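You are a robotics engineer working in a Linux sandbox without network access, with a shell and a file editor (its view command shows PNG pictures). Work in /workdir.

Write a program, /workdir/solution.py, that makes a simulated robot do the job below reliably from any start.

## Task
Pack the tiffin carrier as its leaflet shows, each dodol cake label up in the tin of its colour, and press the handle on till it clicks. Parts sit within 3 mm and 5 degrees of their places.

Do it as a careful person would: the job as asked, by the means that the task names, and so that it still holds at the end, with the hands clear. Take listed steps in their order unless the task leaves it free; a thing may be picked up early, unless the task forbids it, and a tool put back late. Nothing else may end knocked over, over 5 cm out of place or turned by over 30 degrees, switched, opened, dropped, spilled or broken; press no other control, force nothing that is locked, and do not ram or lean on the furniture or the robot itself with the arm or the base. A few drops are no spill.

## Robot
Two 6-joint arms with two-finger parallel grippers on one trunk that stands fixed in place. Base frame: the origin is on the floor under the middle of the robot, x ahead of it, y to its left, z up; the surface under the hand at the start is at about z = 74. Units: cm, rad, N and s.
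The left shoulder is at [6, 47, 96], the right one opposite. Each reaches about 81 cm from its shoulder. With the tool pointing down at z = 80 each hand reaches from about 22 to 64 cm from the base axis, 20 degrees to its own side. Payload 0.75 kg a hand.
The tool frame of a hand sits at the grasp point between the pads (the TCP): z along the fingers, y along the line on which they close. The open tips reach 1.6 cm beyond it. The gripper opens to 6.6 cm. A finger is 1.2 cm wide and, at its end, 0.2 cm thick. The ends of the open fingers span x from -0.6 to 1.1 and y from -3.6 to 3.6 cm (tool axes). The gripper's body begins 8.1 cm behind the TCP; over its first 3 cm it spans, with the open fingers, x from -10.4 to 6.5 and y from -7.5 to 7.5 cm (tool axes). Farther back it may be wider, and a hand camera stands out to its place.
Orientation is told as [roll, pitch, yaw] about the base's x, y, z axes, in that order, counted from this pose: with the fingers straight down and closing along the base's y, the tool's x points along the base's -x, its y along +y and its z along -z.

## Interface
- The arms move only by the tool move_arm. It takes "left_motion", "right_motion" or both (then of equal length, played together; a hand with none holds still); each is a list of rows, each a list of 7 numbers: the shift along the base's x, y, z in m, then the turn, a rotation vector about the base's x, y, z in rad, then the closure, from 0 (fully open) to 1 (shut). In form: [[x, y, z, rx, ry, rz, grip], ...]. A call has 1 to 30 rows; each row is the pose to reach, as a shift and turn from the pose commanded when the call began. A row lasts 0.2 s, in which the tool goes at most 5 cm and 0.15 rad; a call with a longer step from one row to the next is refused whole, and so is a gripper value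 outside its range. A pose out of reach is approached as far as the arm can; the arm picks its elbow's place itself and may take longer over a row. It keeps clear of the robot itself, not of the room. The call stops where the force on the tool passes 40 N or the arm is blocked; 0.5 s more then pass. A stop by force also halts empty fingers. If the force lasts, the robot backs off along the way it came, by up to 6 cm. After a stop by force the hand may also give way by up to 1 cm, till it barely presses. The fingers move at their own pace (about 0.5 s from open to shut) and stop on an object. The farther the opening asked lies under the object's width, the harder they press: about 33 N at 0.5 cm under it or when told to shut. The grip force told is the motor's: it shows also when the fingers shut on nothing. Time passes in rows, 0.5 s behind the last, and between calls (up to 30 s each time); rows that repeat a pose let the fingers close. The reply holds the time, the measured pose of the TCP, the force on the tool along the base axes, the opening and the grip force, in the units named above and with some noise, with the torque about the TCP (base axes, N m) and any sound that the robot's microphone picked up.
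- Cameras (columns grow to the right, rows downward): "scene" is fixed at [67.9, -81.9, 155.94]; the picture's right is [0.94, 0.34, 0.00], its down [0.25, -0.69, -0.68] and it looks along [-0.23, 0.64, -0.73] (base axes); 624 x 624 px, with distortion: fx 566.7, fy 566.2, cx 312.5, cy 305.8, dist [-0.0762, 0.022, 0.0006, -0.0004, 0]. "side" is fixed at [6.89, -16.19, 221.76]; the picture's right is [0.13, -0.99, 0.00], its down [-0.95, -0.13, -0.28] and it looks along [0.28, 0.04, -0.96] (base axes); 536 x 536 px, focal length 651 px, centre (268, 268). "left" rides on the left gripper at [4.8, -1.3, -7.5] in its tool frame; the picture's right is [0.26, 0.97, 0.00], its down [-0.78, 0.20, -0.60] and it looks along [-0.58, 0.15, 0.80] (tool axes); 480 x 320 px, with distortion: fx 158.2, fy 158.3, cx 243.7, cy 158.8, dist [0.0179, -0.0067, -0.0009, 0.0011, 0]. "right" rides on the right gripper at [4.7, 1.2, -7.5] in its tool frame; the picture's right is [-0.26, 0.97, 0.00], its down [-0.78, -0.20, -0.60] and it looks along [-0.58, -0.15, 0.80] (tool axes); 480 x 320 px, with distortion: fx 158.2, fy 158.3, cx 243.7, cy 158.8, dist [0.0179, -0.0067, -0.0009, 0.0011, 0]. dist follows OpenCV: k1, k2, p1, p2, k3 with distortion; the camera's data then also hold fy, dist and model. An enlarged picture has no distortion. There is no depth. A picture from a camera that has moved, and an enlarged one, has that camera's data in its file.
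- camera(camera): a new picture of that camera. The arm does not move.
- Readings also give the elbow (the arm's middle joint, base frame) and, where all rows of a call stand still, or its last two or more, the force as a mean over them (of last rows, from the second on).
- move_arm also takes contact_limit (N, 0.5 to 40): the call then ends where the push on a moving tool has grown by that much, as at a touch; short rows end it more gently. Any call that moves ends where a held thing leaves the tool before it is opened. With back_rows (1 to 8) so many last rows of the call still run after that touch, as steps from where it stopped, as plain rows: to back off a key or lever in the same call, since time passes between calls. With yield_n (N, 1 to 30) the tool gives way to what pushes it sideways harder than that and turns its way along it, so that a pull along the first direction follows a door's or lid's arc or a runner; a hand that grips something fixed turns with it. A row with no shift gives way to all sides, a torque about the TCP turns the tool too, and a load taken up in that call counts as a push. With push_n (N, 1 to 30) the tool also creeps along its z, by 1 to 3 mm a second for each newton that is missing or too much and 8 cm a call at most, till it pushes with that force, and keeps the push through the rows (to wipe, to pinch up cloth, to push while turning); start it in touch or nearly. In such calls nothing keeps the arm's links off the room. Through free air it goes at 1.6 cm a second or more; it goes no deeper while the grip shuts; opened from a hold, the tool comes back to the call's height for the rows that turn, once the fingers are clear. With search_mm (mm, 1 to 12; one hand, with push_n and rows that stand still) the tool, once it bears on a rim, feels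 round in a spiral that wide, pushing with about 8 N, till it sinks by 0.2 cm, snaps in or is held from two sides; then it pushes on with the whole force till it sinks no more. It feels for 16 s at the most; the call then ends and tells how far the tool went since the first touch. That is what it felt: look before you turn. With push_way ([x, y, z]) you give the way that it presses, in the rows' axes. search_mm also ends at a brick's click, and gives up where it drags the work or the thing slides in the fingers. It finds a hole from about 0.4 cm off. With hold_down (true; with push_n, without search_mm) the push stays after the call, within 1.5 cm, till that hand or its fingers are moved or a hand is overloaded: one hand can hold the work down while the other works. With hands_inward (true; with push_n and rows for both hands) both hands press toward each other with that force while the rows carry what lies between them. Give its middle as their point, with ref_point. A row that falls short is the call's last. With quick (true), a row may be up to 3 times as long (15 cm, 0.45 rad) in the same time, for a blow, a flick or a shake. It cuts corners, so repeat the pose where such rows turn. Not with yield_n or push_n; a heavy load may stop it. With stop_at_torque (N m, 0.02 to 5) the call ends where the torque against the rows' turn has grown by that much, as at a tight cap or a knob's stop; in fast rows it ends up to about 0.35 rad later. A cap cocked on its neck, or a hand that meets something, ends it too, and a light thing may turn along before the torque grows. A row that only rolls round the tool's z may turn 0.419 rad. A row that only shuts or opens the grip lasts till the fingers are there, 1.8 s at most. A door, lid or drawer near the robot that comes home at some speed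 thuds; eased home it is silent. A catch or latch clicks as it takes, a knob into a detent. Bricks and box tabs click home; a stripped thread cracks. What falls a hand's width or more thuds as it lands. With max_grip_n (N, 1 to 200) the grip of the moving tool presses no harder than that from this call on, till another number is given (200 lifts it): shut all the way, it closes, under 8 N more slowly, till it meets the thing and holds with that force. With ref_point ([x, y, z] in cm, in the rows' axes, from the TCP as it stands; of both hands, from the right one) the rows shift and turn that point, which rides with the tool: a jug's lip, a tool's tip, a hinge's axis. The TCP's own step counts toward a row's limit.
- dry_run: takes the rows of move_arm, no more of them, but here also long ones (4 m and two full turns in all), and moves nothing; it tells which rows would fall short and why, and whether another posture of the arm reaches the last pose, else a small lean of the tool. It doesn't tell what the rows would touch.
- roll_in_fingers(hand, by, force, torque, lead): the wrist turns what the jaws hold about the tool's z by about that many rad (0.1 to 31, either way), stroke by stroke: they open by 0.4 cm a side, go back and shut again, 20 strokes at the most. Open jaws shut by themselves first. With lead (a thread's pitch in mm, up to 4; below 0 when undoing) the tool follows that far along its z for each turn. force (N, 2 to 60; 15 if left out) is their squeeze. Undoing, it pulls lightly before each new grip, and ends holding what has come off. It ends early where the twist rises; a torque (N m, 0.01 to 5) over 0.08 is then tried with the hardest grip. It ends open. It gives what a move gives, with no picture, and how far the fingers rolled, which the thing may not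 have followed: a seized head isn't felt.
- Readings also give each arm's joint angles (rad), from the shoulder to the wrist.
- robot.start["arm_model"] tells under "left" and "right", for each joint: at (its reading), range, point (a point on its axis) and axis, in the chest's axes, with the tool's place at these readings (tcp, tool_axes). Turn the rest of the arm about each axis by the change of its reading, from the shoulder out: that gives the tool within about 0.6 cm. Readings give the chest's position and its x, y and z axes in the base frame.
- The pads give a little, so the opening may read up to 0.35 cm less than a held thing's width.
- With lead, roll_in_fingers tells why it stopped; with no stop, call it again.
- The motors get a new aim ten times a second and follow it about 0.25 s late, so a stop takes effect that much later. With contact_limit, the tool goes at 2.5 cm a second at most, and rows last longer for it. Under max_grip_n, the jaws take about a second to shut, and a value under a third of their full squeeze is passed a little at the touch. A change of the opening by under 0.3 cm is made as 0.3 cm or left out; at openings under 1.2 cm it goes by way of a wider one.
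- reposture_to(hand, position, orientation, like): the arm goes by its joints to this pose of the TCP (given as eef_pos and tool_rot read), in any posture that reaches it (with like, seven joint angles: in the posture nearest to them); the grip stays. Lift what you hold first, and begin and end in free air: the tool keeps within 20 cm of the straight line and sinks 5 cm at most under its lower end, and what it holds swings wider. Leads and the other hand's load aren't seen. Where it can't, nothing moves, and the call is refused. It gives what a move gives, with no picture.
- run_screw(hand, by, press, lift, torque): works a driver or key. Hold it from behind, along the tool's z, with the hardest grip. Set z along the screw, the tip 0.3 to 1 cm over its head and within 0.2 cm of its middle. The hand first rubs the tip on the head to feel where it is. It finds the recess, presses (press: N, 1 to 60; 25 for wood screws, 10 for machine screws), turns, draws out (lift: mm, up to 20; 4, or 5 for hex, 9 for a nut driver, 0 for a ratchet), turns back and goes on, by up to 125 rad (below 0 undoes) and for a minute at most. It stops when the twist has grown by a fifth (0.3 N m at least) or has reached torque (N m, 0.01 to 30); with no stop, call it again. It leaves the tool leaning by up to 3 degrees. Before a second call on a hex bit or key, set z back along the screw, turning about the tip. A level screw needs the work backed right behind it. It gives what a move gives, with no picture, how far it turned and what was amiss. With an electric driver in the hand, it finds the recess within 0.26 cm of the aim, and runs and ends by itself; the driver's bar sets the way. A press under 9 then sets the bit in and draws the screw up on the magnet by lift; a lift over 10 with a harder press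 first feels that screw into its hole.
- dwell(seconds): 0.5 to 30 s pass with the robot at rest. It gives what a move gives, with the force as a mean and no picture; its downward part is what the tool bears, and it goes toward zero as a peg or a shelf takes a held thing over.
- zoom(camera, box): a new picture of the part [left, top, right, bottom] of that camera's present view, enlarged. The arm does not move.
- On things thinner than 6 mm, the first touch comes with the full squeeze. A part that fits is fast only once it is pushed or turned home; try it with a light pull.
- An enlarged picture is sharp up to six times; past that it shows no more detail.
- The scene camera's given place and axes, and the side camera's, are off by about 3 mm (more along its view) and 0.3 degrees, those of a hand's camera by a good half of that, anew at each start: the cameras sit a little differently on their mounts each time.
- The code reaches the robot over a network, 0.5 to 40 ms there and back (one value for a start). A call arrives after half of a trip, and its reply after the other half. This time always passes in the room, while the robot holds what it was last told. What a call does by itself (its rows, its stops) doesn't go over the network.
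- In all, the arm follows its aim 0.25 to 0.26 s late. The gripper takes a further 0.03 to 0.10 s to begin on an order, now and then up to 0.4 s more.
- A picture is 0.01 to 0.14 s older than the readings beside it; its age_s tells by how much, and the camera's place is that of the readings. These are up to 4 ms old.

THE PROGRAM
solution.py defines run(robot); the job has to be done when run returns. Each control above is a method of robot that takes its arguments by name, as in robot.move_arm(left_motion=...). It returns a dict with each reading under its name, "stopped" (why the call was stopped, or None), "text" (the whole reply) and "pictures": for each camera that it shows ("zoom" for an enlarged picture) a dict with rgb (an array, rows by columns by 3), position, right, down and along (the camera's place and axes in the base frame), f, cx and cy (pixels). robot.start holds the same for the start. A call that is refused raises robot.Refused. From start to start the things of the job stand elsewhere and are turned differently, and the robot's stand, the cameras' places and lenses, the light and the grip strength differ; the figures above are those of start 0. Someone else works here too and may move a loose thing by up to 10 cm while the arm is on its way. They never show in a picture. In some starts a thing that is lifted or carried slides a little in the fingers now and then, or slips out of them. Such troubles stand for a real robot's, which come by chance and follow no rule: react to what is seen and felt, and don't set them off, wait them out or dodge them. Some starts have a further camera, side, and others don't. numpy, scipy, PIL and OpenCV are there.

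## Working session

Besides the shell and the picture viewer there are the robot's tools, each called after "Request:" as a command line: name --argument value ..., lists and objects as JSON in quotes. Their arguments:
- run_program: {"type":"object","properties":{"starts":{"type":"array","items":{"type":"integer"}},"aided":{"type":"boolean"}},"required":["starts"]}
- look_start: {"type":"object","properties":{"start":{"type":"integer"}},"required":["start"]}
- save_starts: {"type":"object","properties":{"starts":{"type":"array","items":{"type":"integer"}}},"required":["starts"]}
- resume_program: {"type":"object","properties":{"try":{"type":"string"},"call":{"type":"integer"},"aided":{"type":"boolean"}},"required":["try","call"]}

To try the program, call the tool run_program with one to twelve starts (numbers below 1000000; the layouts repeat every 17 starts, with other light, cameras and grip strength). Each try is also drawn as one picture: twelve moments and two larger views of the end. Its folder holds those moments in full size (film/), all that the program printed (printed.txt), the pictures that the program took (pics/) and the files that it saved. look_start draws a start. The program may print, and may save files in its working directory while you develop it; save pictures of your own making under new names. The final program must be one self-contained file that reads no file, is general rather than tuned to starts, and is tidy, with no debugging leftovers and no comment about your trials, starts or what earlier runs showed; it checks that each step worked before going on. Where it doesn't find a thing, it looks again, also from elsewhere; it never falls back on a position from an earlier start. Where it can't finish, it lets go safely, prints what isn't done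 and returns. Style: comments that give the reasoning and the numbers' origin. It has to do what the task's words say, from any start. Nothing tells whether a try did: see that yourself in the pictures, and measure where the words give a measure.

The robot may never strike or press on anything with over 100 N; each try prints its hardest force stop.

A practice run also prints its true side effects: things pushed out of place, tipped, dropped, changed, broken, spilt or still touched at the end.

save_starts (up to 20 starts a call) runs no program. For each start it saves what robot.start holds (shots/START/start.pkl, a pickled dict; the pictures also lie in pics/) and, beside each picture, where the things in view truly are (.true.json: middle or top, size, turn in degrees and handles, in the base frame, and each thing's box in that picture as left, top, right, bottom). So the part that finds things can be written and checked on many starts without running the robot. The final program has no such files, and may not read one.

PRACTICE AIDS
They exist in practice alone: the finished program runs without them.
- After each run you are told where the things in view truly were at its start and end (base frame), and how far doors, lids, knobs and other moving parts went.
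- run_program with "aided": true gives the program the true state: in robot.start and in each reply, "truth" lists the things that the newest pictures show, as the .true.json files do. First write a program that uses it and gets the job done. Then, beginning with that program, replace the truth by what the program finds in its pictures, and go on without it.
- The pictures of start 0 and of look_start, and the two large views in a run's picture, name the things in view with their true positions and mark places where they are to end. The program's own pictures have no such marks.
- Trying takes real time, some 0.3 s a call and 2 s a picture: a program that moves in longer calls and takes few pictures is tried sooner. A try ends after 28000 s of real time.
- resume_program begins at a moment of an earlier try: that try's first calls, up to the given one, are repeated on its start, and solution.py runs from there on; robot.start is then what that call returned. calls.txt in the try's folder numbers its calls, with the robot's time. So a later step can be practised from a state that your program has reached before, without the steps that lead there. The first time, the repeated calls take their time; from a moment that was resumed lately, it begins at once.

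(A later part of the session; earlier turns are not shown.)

```bash
cd /workdir; ls; wc -l src/*; cat src/85_pack.py
```

```text
build.py
pics
runs
shots
solution.py
src
start0
tmp
   134 src/10_maths.py
   235 src/20_arm.py
   165 src/30_shapes.py
   149 src/35_parts.py
   282 src/40_vision.py
   196 src/50_survey.py
   222 src/60_cell.py
   378 src/70_plan.py
   189 src/80_work.py
   457 src/85_pack.py
  2407 total


# ----------------------------------------------------------------------------
# Packing the carrier
# ----------------------------------------------------------------------------

STILL = doubts(0.03, 0.03, 0.001, 0.001)  # of a camera that has not moved since its last picture
# The pushes tried on the handle, up to just under the 40 N at which a call is stopped.
PUSHES = (12, 16, 20, 25, 30, 36)


def standing(T):
    """The carrier's pose with any tipping taken out: a push on its straps rocks it on its foot."""
    return upright(moved(T, -TIN_HEIGHT * Z) + TIN_HEIGHT * Z, yaw_of(T))


def gates(part):
    """The heights over its seat at which a part is looked at, and how far off it may be there."""
    tips, top = STRAP_TOP - SEATS[part.name], entry_height(part)
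    if part.kind == "cake":  # the fingers clear the tin's wall by 2 mm; nothing but the arm centres a cake
        rim = -FLOOR + 1
        above = np.linspace(top, rim, 1 + math.ceil((top - rim) / 6))[:-1]
        return [(h, 0.3) for h in above] + [(rim, 0.16), (1.2, 0.2), (0.1, 0.09)]
    if part.kind == "lid":  # its skirt has 1.6 mm of play in the rim
        return [(top, 0.3), (2.2, 0.16), (SKIRT + 0.3, 0.1)]
    if part.kind == "handle":
        return [(top, 0.25), (tips + 0.4, 0.11)]
    # The wall clears the straps by 6 mm, and a lug's funnel takes in a tip that is 2.5 mm off.
    tips -= LUG_BOTTOM
    threaded = np.linspace(tips - 1.4, 1.0, 1 + math.ceil((tips - 2.4) / 3.5))
    return [(top, 0.25), (tips + 1.6, 0.2), (tips + 0.4, 0.12)] + [(h, 0.3) for h in threaded]


def threaded(part, height):
    """Whether, at this height over its seat, a tin's lugs are on the straps."""
    return part.kind == "tin" and SEATS[part.name] + height + LUG_BOTTOM < STRAP_TOP


def misfit(part, goal):
    """How far part lies beside goal and over it, and by what angle it is tilted. A cake is judged by its foot."""
    keys = np.outer([0] if part.round else [-STRAP, STRAP], X) - Z * CAKE_HEIGHT * (part.kind == "cake")
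    off, tilt = moved(part.T, keys) - moved(goal, keys), tilt_of(inverse(goal) @ part.T)
    dip = CAKE_RADIUS * math.sin(tilt) * (part.kind == "cake")
    return norm(off[:, :2], axis=1).max(), off[:, 2].mean() - dip, tilt


def offness(part, goal):
    """One measure of a held part's misfit, in cm; its height and tilt matter less than its place."""
    beside, over, tilt = misfit(part, goal)
    return max(beside, abs(over) / 2.5, 3 * tilt * (part.kind != "cake"))


def seated(part, goal, tries):
    """The task allows 3 mm and 5 degrees. The pictures tell a cake's place in its tin to 0.5 mm, and the tin
    has 1 mm of play; each try that has failed makes do with more. Other parts centre themselves if they lie flat,
    and lugs are either on the straps or 1.6 cm beside them."""
    beside, over, tilt = misfit(part, goal)
    if part.kind == "cake":
        return beside < 0.16 + 0.02 * tries and over < 0.4
    return beside < (0.35 if part.round else 0.8) and abs(over) < 0.35 and tilt < 3.5 * DEG


class Packer(Mover):
    def __init__(self, robot):
        super().__init__(robot)
        self.site = None
        self.entered = False  # the part that is due may be in the carrier
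        self.faults = []  # what had to be left amiss
        self.tilts = []  # by which the right tool was seen to be off its reading, upright over the carrier

    @property
    def due(self):
        return list(SEATS)[len(self.packed)]

    @property
    def locked(self):
        return self.due == "handle" and self.entered and self.right.clicks > 0

    def place(self, seat, height=0):
        """Height over seat, which is told in the carrier's axes."""
        return shifted(standing(self.carrier.T) @ seat, Z * height)

    def observer_pose(self, part, tool):
        """Where the left hand's camera sees both straps side by side, from 20 to 30 cm off,
        and much of part while the right tool takes it to the pose tool."""
        left, right, axis = self.left, self.right, self.carrier.T[:3, 3]
        way, hold = way_in(part, tool), inverse(right.tool if right.load else tool) @ part.T
        held = moved(hold, part.shape.cloud[::3])
        towards = bearing(left.shoulder - axis)
        towards += wrap(yaw_of(self.carrier.T) + math.pi / 2 - towards, math.pi)
        sight, poses, costs = unit([-0.33, 0.1, 0.94]), [], []  # it looks past the fingers that way
        for distance, height, aside in itertools.product((23, 26, 29, 33, 38), (107, 103),
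                                                         (0, -15, 15, -30, 30, -50, 50)):
            eye = axis * [1, 1, 0] + distance * heading(towards + aside * DEG) + height * Z
            hidden = np.mean([right.shape.hides(held, moved(inverse(T), eye), 0.3) for T in way[1:]])
            look = unit(axis + 11 * Z - eye)
            for roll in np.arange(0, 360, 20) * DEG:
                R = turn(look * roll) @ swing(sight, look)
                poses.append(pose(R, eye - R @ left.mount[:3, 3]))
                costs.append(0.06 * distance - 0.02 * height + abs(aside) / 100 + 1.5 * hidden)
        points = np.vstack([self.obstacles(left)] + [moved(T, right.shape.hedge) for T in way[:2]])
        for k, in by_cost(left.effort(np.array(poses)) + costs, len(poses)):
            if left.reaches(poses[k]) and self.room(left, poses[k], points) > 2.9:
                return poses[k]
        raise Trouble("the left hand's camera cannot get a view of the carrier")

    def guesses(self, far, near, part, steady):
        """Poses of the right tool and the part, pieced together from what each view shows by itself."""
        reach = 1.0 if steady else 2.0
        hold = inverse(near.T) @ find(near, part, reach)[1]
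        aside = find(far, part, reach)[1][:3, 3]
        # The tool placed by the part as the left hand sees it, or by the carrier as the right one does.
        by_part = shifted(near.T, aside - (near.T @ hold)[:3, 3])
        tool = self.carrier.T @ inverse(find(near, self.carrier, reach, 0.025 if steady else 0.04)[1]) @ near.T
        found = [(T, T @ hold) for T in (by_part, tool)]
        # Or by both: the part slid along the right hand's line of sight, and all swung about the top rim's
        # middle, which hardly changes that hand's picture, till the part is on the left hand's line of sight.
        hub = moved(self.carrier.T, Z * PITCH * sum(name.endswith("tin") for name in self.packed))
        lines = (tool @ near.mount)[:3, 3], (tool @ hold)[:3, 3], far.camera[:3, 3], aside
        for here, there in ((lines[1], aside), (crossing(*lines), crossing(*lines[2:], *lines[:2]))):
            R = swing(here - hub, there - hub)
            about = pose(R, hub - R @ hub)
            found.append((about @ tool, about @ pose((tool @ hold)[:3, :3], here)))
        return found

    def turns(self, far, near, part):
        """The turns of the carrier, and of the right tool with the held part, that best suit straps and lugs.

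        Neither turn moves a round edge, so the fit may rest at a wrong one. The right turns gain some
        30 edge samples and chance up to 8, so that is what it takes to turn one against the other.
        """
        steps, apart = np.arange(-18, 19), np.arange(-36, 37)
        carrier, held = (turn_merits(far, body, steps * DEG) - (steps / 4) ** 2 for body in (self.carrier, part))
        between = turn_merits(near, self.carrier, apart * DEG) - 8 * (apart != 0)
        merits = carrier[:, None] + held + between[36 + steps[:, None] - steps]
        return steps[list(divmod(merits.argmax(), len(steps)))] * DEG

    def watch(self, part, first=False):
        """Fit the carrier, the part and both tools to a picture from each hand, and give these views."""
        left, right, carrier, reach = self.left, self.right, self.carrier, 3.5 if first else 1.0
        both = np.vstack([carrier.points, part.points])
        far = self.screened(self.hand_view(left, both, reach, TOOL_DOUBT if first else STILL), both)
        top = both[norm(both - part.T[:3, 3], axis=1) < 9]
        steady = right.load and not first
        near = self.screened(self.hand_view(right, top, 1.5, TOOL_DOUBT / (2 if steady else 1)), top)
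        far.screens.append((right.shape, near, 0.2))
        # Long straps tell the right tool's tilt well, but a full carrier hardly does. In one posture
        # the reading's error stays the same within half a degree, so the earlier pictures vouch for it.
        if part.round and len(self.tilts) > 3:
            near.prior = nudged(right.read, np.r_[right.error[:3], np.median(self.tilts, 0), right.error[5]])
            near.doubt = np.r_[near.doubt[:3], 0.5 * DEG, 0.5 * DEG, near.doubt[5]]
        seen = find(far, carrier, reach, 0.04)[1]
        carrier.prior, carrier.doubt = standing(carrier.T), doubts(0.3, 0.05, 0.5 * DEG, 2 * DEG)
        part.prior, part.doubt = part.T, part.doubts(0.6, 4 * DEG)
        if part.kind == "cake":  # it hangs within about 2 degrees of level, which is closer than its edges tell
            part.prior, part.doubt = upright(part.T[:3, 3], yaw_of(part.T)), part.doubts(0.6, 1.5 * DEG)
        free = far, near, carrier, part

        def take(poses):
            for item, T in zip(free, poses):
                item.T = T

        def fitted(poses):
            take(poses)
            adjust([far, near], [carrier, part], 0.25)
            return [match(view, body) for view in (far, near) for body in (carrier, part)], [k.T for k in free]

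        # Edges are only caught from 2 mm off, so fresh starts are tried beside what was expected.
        starts = [[item.T for item in free]]
        if first:
            far.T = carrier.T @ inverse(seen) @ far.T
        else:
            carrier.T = seen
        starts += [[far.T, tool, carrier.T, T] for tool, T in self.guesses(far, near, part, steady)]
        fits = [fitted(poses) for poses in starts]
        scores, poses = max(fits, key=lambda fit: sum(fit[0]) + 0.02 * (fit is fits[0]))
        take(poses)
        if right.load and not part.round:
            own, held = self.turns(far, near, part)
            if own != held:
                about = pose(np.eye(3), part.T[:3, 3])
                about = about @ pose(turn(Z * held)) @ inverse(about)
                near.prior, part.prior = about @ near.prior, about @ part.prior
                turned = fitted([far.T, about @ near.T, spun(carrier.T, own), about @ part.T])
                #D dbg(f"   turns {own/DEG:.0f} {held/DEG:.0f} {sum(turned[0])-sum(scores):.2f}")
                scores, poses = max((scores, poses), turned, key=lambda fit: sum(fit[0]))
        #D dbg_watch(free, poses, scores, fits)
        for body, score in ((carrier, max(scores[0], scores[2]) + 0.05), (part, max(scores[1], scores[3]))):
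            if score < SEEN:
                take(starts[0])
                raise Trouble(f"the hands' cameras lost sight of the {body.name}")
        take(poses)
        left.learn(far.T)
        right.learn(near.T)
        right.hold = inverse(near.T) @ part.T
        if part.round:
            self.tilts.append(right.error[3:5])
        return far, near

    def come_over(self, part, tool, height):
        """Bring the right tool to height over its pose at part's seat, and the left one to where it can watch."""
        self.travel(self.right, shifted(tool, Z * height))
        self.entered = True
        self.travel(self.left, self.observer_pose(part, tool))
        return self.watch(part, first=True)

    def withdraw(self):
        """Take the right tool, with what it may hold, straight out from between the straps."""
        arm = self.right
        low = np.vstack([moved(arm.tool, arm.shape.hull.vertices), *([arm.load.points] if arm.load else [])])
        rise = self.carrier.T[2, 3] + STRAP_TOP + 2 - low[:, 2].min()
        if arm.tool[2, 2] > -0.7 and not arm.load:  # a level tool is drawn back instead
            arm.go(backed(arm.tool, 5), 1.5)
        elif rise > 0.5:
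            arm.go(shifted(arm.tool, rise * Z), 1.5)

    def back_off(self, arm):
        """After trouble: open fingers that carry nothing, and get clear of the table or the carrier."""
        if not arm.load:
            if arm.closure == 1:  # inside a tin there is room for little more than a cake's width
                arm.grip(arm.opening + 0.5 if arm.opening > 5 else min(arm.opening + 2.5, 4.5))
            if arm.closure or arm.tool[2, 3] < TABLE + 10:
                arm.go(backed(arm.tool, 3), 1.5)
        if arm is self.right and self.entered:
            self.withdraw()

    def put_back(self, arm):
        if arm.load:
            self.entered = False
            self.park(arm.other)
            self.put(arm, *self.taken)

    def check_grasp(self, grasp):
        """A part that has shifted much in the fingers leaves them no room in the carrier. Each failure
        so far widens the limits by a third, lest a part that always hangs askew is never tried."""
        part, hold = self.right.load, self.right.hold
        slid = slide(grasp, hold)
        swung = tilt_of(grasp.held @ hold) if part.round else norm(rotvec((grasp.held @ hold)[:3, :3]))
        most = (0.7, 9 * DEG) if part.kind == "cake" else (1.3, 15 * DEG)
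        slack = 1 + sum(name == part.name for name, _, _ in self.failures) / 3
        #D if slid > most[0] * .6 or swung > most[1] * .6: dbg(f"  grasp slid {slid:.2f} swung {swung/DEG:.0f}")
        if slid > most[0] * slack or swung > most[1] * slack:
            raise Trouble(f"the {part.name} has shifted in the fingers")

    def steer(self, part, grasp, goal, tolerance):
        """Correct by the readings till the held part is well within tolerance of goal."""
        arm = self.right
        for k in range(8):
            tool, over = self.tool_for(arm, grasp, goal), misfit(part, goal)[1]
            if k and abs(over) < 0.15:  # if it rests on something, each correction would press it harder
                tool[2, 3] = arm.tool[2, 3]
            arm.go(tool, 1.0)
            if offness(part, goal) < 0.7 * tolerance:
                break

    def lower(self, part, grasp, seat, k=0):
        """Lower the held part to seat, correcting by sight at each gate from the k-th on; let go and look."""
        arm, stops, tries = self.right, gates(part), 0
        for _ in range(len(stops) + 20):
            height, tolerance = stops[k]
            if threaded(part, height):  # against the straps, corrections would only wind the arm up
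                arm.go(self.tool_for(arm, grasp, self.place(seat, height)), 1.0)
            else:
                self.steer(part, grasp, self.place(seat, height), tolerance)
            self.watch(part)
            beside, over, tilt = misfit(part, self.place(seat, height))
            #D dbg(f"  gate {k} h={height:.1f} {beside:.2f} {over:.2f} t{tilt/DEG:.1f} c{tilt_of(self.carrier.T)/DEG:.1f}")
            if part.kind != "cake":
                self.check_grasp(grasp)
            if threaded(part, height) and (over > 0.7 or tilt > 7 * DEG):  # caught on a strap
                k, tries = k - 1, 0
            elif threaded(part, height) and beside > 0.7:  # the lugs have passed beside the straps
                self.withdraw()
                k, tries = 0, 0
            elif offness(part, self.place(seat, height)) < tolerance * (1 + tries / 4):
                k, tries = k + 1, 0
            else:
                tries += 1
            if k == len(stops):
                break
        else:
            raise Trouble(f"the {part.name} does not line up with the carrier")
        if part.kind != "cake":  # a further move would put a cake 1 mm off again; it is let go where it is
            arm.go(self.tool_for(arm, grasp, self.place(seat, 0 if part.kind == "handle" else -0.2)), 0.4)
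        #D dbg(f"  down {np.round(misfit(part,self.place(seat)),2)} {true_misfit(part)}")
        arm.load, part.T = None, self.place(seat)
        arm.grip(arm.opening + 0.55 if part.kind == "cake" else part.sizes.opening)
        arm.go(backed(arm.tool, 2), 0.7)
        self.withdraw()
        self.watch(part)
        #D dbg(f"  released {np.round(misfit(part,self.place(seat)),2)} {true_misfit(part)}")

    def reseat(self, part, grasp, seat, aim):
        """Take a part that lies badly in the carrier once more, and lower it anew to aim."""
        arm = self.right
        if part.round:  # its turn is unknown, and the tool's must be the one that passes the straps
            part.T = spun(part.T, spin_between(part.T, self.place(seat)))
        arm.grip(2 * CAKE_RADIUS + 0.7 if part.kind == "cake" else part.sizes.opening)
        arm.settle(backed(self.place(seat) @ grasp.held, 4.5), 0.2)
        self.watch(part)
        #D dbg(f"NOTE reseat {np.round(misfit(part,self.place(seat)),2)} {true_misfit(part)}")
        beside, over, _ = misfit(part, self.place(seat))
        # Round a cake that lies farther off there is no room for the fingers.
        if not seated(part, self.place(seat), -1) and (part.kind != "cake" or beside < 0.7):
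            self.shut_on(arm, part, grasp)
            arm.load, arm.hold = part, inverse(grasp.held)
            above = [k for k, (height, _) in enumerate(gates(part)) if height > over + 0.5 * (part.kind != "cake") - 0.2]
            arm.go(shifted(arm.tool, 0.5 * Z), 0.5)
            self.watch(part)
            self.lower(part, grasp, aim, max(above, default=0))
        self.withdraw()

    def press(self, handle, seat):
        """Take the perched handle from above and push, harder each time, till it clicks."""
        arm, handle.level = self.right, True
        handle.T = self.place(seat, misfit(handle, self.place(seat))[1])
        options = [grasp_at(GRIP_HEIGHT * Z, tool_axes(roll), GRIP_WIDTH, 0) for roll in (0, 180)]
        self.grasp(arm, handle, min(options, key=lambda option: arm.effort(handle.T @ option.held)))
        for force in PUSHES:
            if not arm.clicks:
                arm.follow([arm.tool], 10, push_n=force)
                #D dbg(f"  press {force} {arm.clicks} z={arm.read[2,3]:.2f} o={arm.opening} {true_misfit(handle)}")
        arm.follow([arm.tool], 10, push_n=2)  # opened under load, the tool would jump down
        arm.grip(handle.sizes.opening)
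        arm.go(backed(arm.tool, 7), 1.5)
        if not arm.clicks:
            raise Trouble("the handle has not clicked")
        handle.T = self.place(seat)

    def finish(self, part, grasp, seat):
        """See to it that a part which lies in the carrier is on its seat."""
        aim = seat
        for tries in range(5 if part.kind == "cake" else 3):
            if seated(part, self.place(seat), tries):
                break
            if part.kind == "cake" and tries:  # it has missed twice, so part of the miss is likely to come again
                aim = shifted(aim, (seat - inverse(standing(self.carrier.T)) @ part.T)[:3, 3] * [0.5, 0.5, 0])
            self.reseat(part, grasp, seat, aim)
        if part.kind == "handle":
            self.press(part, seat)
        beside, over, tilt = misfit(part, self.place(seat))
        #D dbg(f"DONE {part.name} {np.round([beside,over,tilt/DEG],2)} {true_misfit(part)}")
        # The task's limits, and what the pictures are unsure of.
        if beside > (0.4 if part.round else 0.8) or abs(over) > 0.4 or tilt > 6 * DEG:
            self.faults.append(f"the {part.name} lies {10 * beside:.0f} mm beside and {10 * over:.0f} mm over"
                               f" its place, tilted by {tilt / DEG:.0f} degrees")
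        self.tick_off()

    def tick_off(self):
        print(f"Packed the {self.due}.")
        del self.parts[self.due]
        self.packed, self.entered = (*self.packed, self.due), False
        self.carrier.shape = carrier_shape(self.packed)

    def pack(self, part, grasp, seat):
        arm, seat = self.right, inverse(standing(self.carrier.T)) @ seat
        arm.clicks = 0
        self.pick(arm, part, grasp)
        self.check_grasp(grasp)
        self.come_over(part, self.tool_for(arm, grasp, self.place(seat)), entry_height(part))
        self.check_grasp(grasp)
        self.lower(part, grasp, seat)
        self.finish(part, grasp, seat)

    def look_inside(self):
        """The part that is due was let go, or slipped, over the carrier: if it is in there, go on from that."""
        part, planner = Part(self.due, np.eye(4)), Planner(self)
        grasp = min(grasps(part.kind, True), key=lambda grasp: planner.seat(part, grasp)[0])
        cost, part.T = planner.seat(part, grasp)
        seat, views = inverse(standing(self.carrier.T)) @ part.T, ()
        self.parts[part.name] = part
        if np.isfinite(cost):
            with contextlib.suppress(Trouble):
                views = self.come_over(part, backed(part.T @ grasp.held, 7 * (part.kind == "handle")), entry_height(part))
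        if not any(part.kind == "handle" or part.name in name_costs(view, part) for view in views):
            self.entered, part.lost = False, True
            raise Trouble(f"the {part.name} does not show in the carrier")
        self.finish(part, grasp, seat)

    def choose_move(self):
        if self.site is None and not self.packed:
            self.site = Planner(self).choose_site()
        planner = Planner(self, self.site)
        move = planner.next_move() or planner.make_room()
        if not move:
            self.site = None
            raise Trouble(f"neither hand has a way to move the {self.due if planner.sited else 'base'}")
        return move

    def step(self, troubled):
        """Look at the table and do one move; after trouble, clear that up first."""
        if troubled:
            for arm in (self.right, self.left):
                self.back_off(arm)
                self.put_back(arm)
            if self.entered:
                return self.tick_off() if self.locked else self.look_inside()
        self.park()
        self.survey()
        if self.missing:
            self.look_round()
        if "base" in self.missing:
            raise Trouble("no camera shows the base")
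        if self.due in self.missing:
            self.entered = bool(self.packed) or Planner(self, self.site).sited
            raise Trouble(f"no camera shows the {self.due} on the table")
        # A picture of the one part tells its tilt far better than the survey, and the grasp follows from that.
        part = self.parts[self.choose_move().name]
        self.track(part, (self.fixed_view(camera, part.points, 2.5) for camera in self.cameras))
        move = self.choose_move()
        part = self.parts[move.name]
        #D dbg(f"MOVE {move.name} {move.arm.hand} final={move.final} lean={math.acos(-(part.T@move.grasp.approach)[2,2])/DEG:.0f} level={part.level} {part.T[:3,3].round(1)} -> {move.goal[:3,3].round(1)} {vs(part)}")
        attempt = part.name, move.arm, part.T @ move.grasp.approach
        try:
            if move.final:
                self.pack(part, move.grasp, move.goal)
            else:
                self.pick(move.arm, part, move.grasp)
                self.put(move.arm, move.grasp, move.goal)
        except Trouble:
            self.failures.append(attempt)
            raise

    def leave(self, troubled):
        """Put down whatever is still held, and take the hands away."""
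        for arm in (self.right, self.left) if troubled else ():
            with contextlib.suppress(Trouble):
                self.back_off(arm)
                self.put_back(arm)
            if arm.load:  # with no way back, it is lowered where it is till it touches something
                with contextlib.suppress(Trouble):
                    arm.go(shifted(arm.tool, Z * (TABLE - arm.load.points[:, 2].min())), 1.0, contact_limit=6)
                arm.load = None
                with contextlib.suppress(Trouble):
                    self.back_off(arm)
        try:
            self.park()
        except Trouble as trouble:
            self.faults.append(f"the hands are not parked, as {trouble}")


def run(robot):
    packer, troubled, idle = Packer(robot), False, 0
    # Bringing the base to its site may take several moves and setbacks; twenty without a part packed lead nowhere.
    while len(packer.packed) < len(SEATS) and idle < 20:
        before = packer.packed
        try:
            packer.step(troubled)
            troubled = False
        except Trouble as trouble:
            #D dbg(f"TROUBLE {trouble}"); idle += 3
            print(f"Setback: {trouble}.")
            troubled = True
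        idle = idle + 1 if packer.packed == before else 0
    packer.leave(troubled)
    for fault in packer.faults + [f"the {name} is not packed" for name in SEATS if name not in packer.packed]:
        print(f"Not done: {fault}.")
```

```bash
cd /workdir; cat src/80_work.py
```

```text
# ----------------------------------------------------------------------------
# Moving parts about the table
# ----------------------------------------------------------------------------

LIFT = 3.5  # a part is lifted and lowered straight over this height


def slide(grasp, hold):
    """How far a part that lies at hold in the tool's axes has slid on the pads since grasp."""
    return norm(moved(inverse(hold), PAD * Z) - moved(grasp.held, PAD * Z))


class Mover(Cell):
    def __init__(self, robot):
        super().__init__(robot)
        self.taken = None  # the grasp of the latest pick, and where the part lay

    def obstacles(self, arm):
        return np.vstack([arm.other.points] + [part.points for part in self.parts.values() if part is not arm.load])

    def room(self, arm, T, points):
        """The least room round the hand, its load and the forearm at T."""
        outline, gap = moved(T, arm.shape.hull.vertices), arm_gap(arm, arm.shape, T, points)
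        if arm.load:
            hull = arm.load.shape.hull
            outline = np.vstack([outline, moved(T @ arm.hold, hull.vertices)])
            gap = min(gap, hull.distance(moved(inverse(T @ arm.hold), points)).min())
        if self.area is not None:  # what lies beyond is unknown rather than in the way
            gap = min(gap, max(3 - self.beyond(outline).max(), 1.5))
        return min(gap, outline[:, 2].min() - TABLE - BOARD[2] + 1, platform_gap(outline))

    def travel(self, arm, goal):
        """Go to goal by the shortest of some routes that keeps 3.5 cm off everything, or comes nearest to that.

        A route rises and draws in toward the shoulder, swings round it, and goes out and down again.
        """
        def via(T, height, radius, aside):
            T = shifted(T, Z * max(height - T[2, 3], 0) + aside)
            inward = unit((arm.shoulder - T[:3, 3]) * [1, 1, 0])
            T = shifted(T, inward * max(arm.distance(T[:3, 3]) - radius, 0))
            return shifted(T, inward * 1.2 * max(arm.stretch(T) - STRETCH, 0))

        def route(height, radius, aside=np.zeros(6)):
            a, b = via(start, height, radius, aside[:3]), via(goal, height, radius, aside[3:])
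            path = arm.line(a) + arm.sweep(b, start=a) + arm.line(goal, start=b)
            rooms = np.array([self.room(arm, T, points) for T in path])
            unreached = sum(not arm.reaches(T, STRETCH + 1.5, WAY_MARGIN) for T in path)
            blocked = rooms.min() < min(ends, 1.0) - 0.5
            return blocked, ((3.5 - rooms).clip(0) ** 2).sum() + 3 * unreached + 0.05 * len(path), rooms.min(), path

        start, points = arm.tool, self.obstacles(arm)
        ends = min(self.room(arm, T, points) for T in (start, goal))
        unsure = self.missing or any(part.lost for part in self.parts.values())  # then over the straps' height
        ways = list(itertools.product((98, 104) if unsure else (0, 85, 91, 98, 104), (99, 48, 38)))
        best = min((route(*way) for way in ways), key=lambda found: found[:2])
        if best[2] < min(ends, 2.5) - 0.3:  # tight, so detours to all sides are tried as well
            detours = (route(*way, 5 * draw) for way, draw in zip(itertools.cycle(ways), DRAWS[1:76]))
            best = min(best, *detours, key=lambda found: found[:2])
        #D dbg(f"  travel {arm.hand} n={len(best[3])} least={best[2]:.1f} ends={ends:.1f} top={max(T[2,3] for T in best[3]):.0f} to {goal[:3,3].round(1)}")
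        if best[0]:
            raise Trouble(f"the {arm.hand} arm has no clear way")
        arm.follow(best[3])
        arm.recall(goal)

    def park(self, *arms):
        """The hands go back beside the trunk, where they hide least from the fixed cameras."""
        for arm in arms or self.arms:
            goal = pose(turn(Z * -0.9 * arm.side) @ DOWN, [11, 20 * arm.side, 104])
            if norm((arm.read - goal)[:3, 3]) > 3:
                self.travel(arm, goal)
            if arm.closure and not arm.load:
                arm.grip(FULL_OPENING)

    def look_round(self):
        """Seek the missing parts from elsewhere: with the fixed cameras past an arm in a new place,
        and with that hand's camera from over the carrier's height."""
        for (y, yaw), arm in itertools.product(((46, 0), (22, -0.3)), self.arms):
            if self.missing:
                self.travel(arm, pose(turn(Z * yaw * arm.side) @ DOWN, [35, y * arm.side, 102]))
                if len(self.boards) < 2:
                    self.find_boards()
                self.search([look for camera in self.cameras for look in self.tiles(camera)])
                if self.missing and self.parts:
                    self.search_by_hand(arm)
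                self.park()
        self.mark_area()
        #D dbg_parts(self, "look round")

    def search_by_hand(self, arm):
        """The nearest known part tells where the camera truly is; without that, its word is too rough."""
        known = min(self.parts.values(), key=lambda part: norm(part.middle - arm.tool[:3, 3]))
        view = self.hand_view(arm, known.points, 4)
        score, T = find(self.screened(view, known.points), known, 4.5)
        if score > known.sizes.least:
            arm.learn(known.T @ inverse(T) @ view.T)
            middles = corners((36, 60), arm.tool[1, 3] + np.array([-24, 0, 24]), [TABLE])
            self.search([(self.hand_view(arm, middle[None], 18, SURE), middle, 14) for middle in middles])

    def sight(self, arm, part, reach, spin):
        """Look at a lying part from over it; that tells where the tool truly is."""
        view = self.screened(self.hand_view(arm, part.points, reach), part.points)
        score, T = find(view, part, reach + 0.5, 0.08, spin)
        #D dbg(f"  sight {part.name} {score:.2f} d={fmt(difference(part.T,T))}")
        if score < min(part.sizes.least, SEEN + 0.05) or norm((T - part.T)[:3, 3]) > reach + 1:
            self.misses.append((part.kind, part.middle))
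            part.lost = True
            raise Trouble(f"the {arm.hand} hand's camera does not show the {part.name} where it was")
        turned = spin_between(part.T, T) * part.keyed
        if abs(turned) > 6 * DEG:  # more than the tool is ever off
            part.T = spun(part.T, turned)
        view.T = part.T @ inverse(T) @ view.T
        part.prior, part.doubt, part.sighted = part.T, part.doubts(0.6, 2 * DEG), True
        part.doubt[2:5] = (0.05, 0.3 * DEG, 0.3 * DEG) if part.level else (0.3, 3 * DEG, 3 * DEG)
        adjust([view], [part], 0.15, 4)
        arm.learn(view.T)
        #D dbg(f"     err={fmt(arm.error)} {vs(part)}")
        if abs(turned) > 15 * DEG:
            raise Trouble(f"the {part.name} is turned otherwise than the survey showed")

    def shut_on(self, arm, part, grasp):
        """The last 2.2 cm along the fingers, which are then shut."""
        arm.settle(backed(part.T @ grasp.approach, 2.2), 0.15, 3)
        arm.go(part.T @ grasp.approach, 1.0)
        #D dbg(f"  at grasp d={fmt(difference(part.T@grasp.approach,arm.tool))}")
        arm.grip(0, part.sizes.force)
        #D dbg(f"  opening {arm.opening} force {self.robot.log[-1][2][arm.hand+'_finger_force']}")
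        if not grasp.width[0] < arm.opening < grasp.width[1]:
            raise Trouble(f"the fingers shut to {arm.opening} cm, so not on the {part.name}")

    def grasp(self, arm, part, grasp):
        """Come in along the fingers, looking twice, and shut them on the part."""
        self.travel(arm, backed(part.T @ grasp.approach, grasp.hover))
        arm.grip(FULL_OPENING)
        for distance, reach, spin in ((grasp.hover, 3.0, math.pi / 2), (4.0, 1.0, 0)):
            arm.settle(backed(part.T @ grasp.approach, distance), 0.3, 2)
            self.sight(arm, part, reach, spin)
        arm.grip(part.sizes.opening)
        self.shut_on(arm, part, grasp)

    def pick(self, arm, part, grasp):
        self.grasp(arm, part, grasp)
        self.taken = grasp, part.T
        arm.load, arm.hold, part.level = part, inverse(grasp.held), False
        arm.go(shifted(arm.tool, LIFT * Z), 1.0)
        if not self.check_hold(arm) and part.kind != "cake":  # a cake is proved by the opening, too
            raise Trouble(f"the {part.name} does not show in the fingers")

    def check_hold(self, arm):
        """See by the hand's own camera how the part lies in the fingers; False if it doesn't show there.

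        It may have swung about the pads, but a fit that has it slid far on them has taken one edge for another.
        """
        part, view = arm.load, self.hand_view(arm, arm.load.points, 1.5)
        fits = [find(view, part, reach, 0.1) for reach in (0.5, 1.5)]
        if max(score for score, _ in fits) < SEEN + 0.15 and not part.round:
            fits.append(seek(view, part, part.doubts(0.4, 0.25), 2.5, 200))
        score, T = max(fits, key=lambda fit: fit[0] - 0.08 * slide(self.taken[0], inverse(view.T) @ fit[1]) ** 2)
        #D dbg(f"  hold {part.name} {score:.2f} d={fmt(difference(part.T,T))} {vs(part)}")
        if score > SEEN:
            part.T, arm.hold = T, inverse(view.T) @ T
        return score > SEEN

    def tool_for(self, arm, grasp, goal):
        """The tool's pose that brings its load to goal.

        A cake that hangs a little askew is left so, and so is any part if levelling it takes the
        arm out of reach. Its lowest edge then comes to goal's foot, and it settles when it is let go.
        """
        tool, part = goal @ inverse(arm.hold), arm.load
        if part.kind != "cake" and arm.reaches(tool, STRETCH + 0.5, 0.05):
            return tool
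        R = (goal @ grasp.held)[:3, :3]
        off = moved(goal, part.footprint) - moved(arm.hold, part.footprint) @ R.T
        return pose(R, [*off.mean(0)[:2], off[:, 2].max()])

    def put(self, arm, grasp, goal):
        part = arm.load
        self.travel(arm, shifted(self.tool_for(arm, grasp, goal), LIFT * Z))
        self.check_hold(arm)
        tool = self.tool_for(arm, grasp, goal)
        arm.settle(shifted(tool, 1.5 * Z), 0.2, 3)
        # The tool's height is known to a few millimetres, and the arm gives 1 mm for each newton.
        arm.go(shifted(tool, Z * (0.1 if part.kind == "cake" else -0.25)), 0.5)
        #D dbg(f"  put d={fmt(difference(tool,arm.tool))}")
        arm.load, part.T = None, goal
        arm.grip(part.sizes.opening)
        arm.go(backed(arm.tool, 6), 1.5)
```

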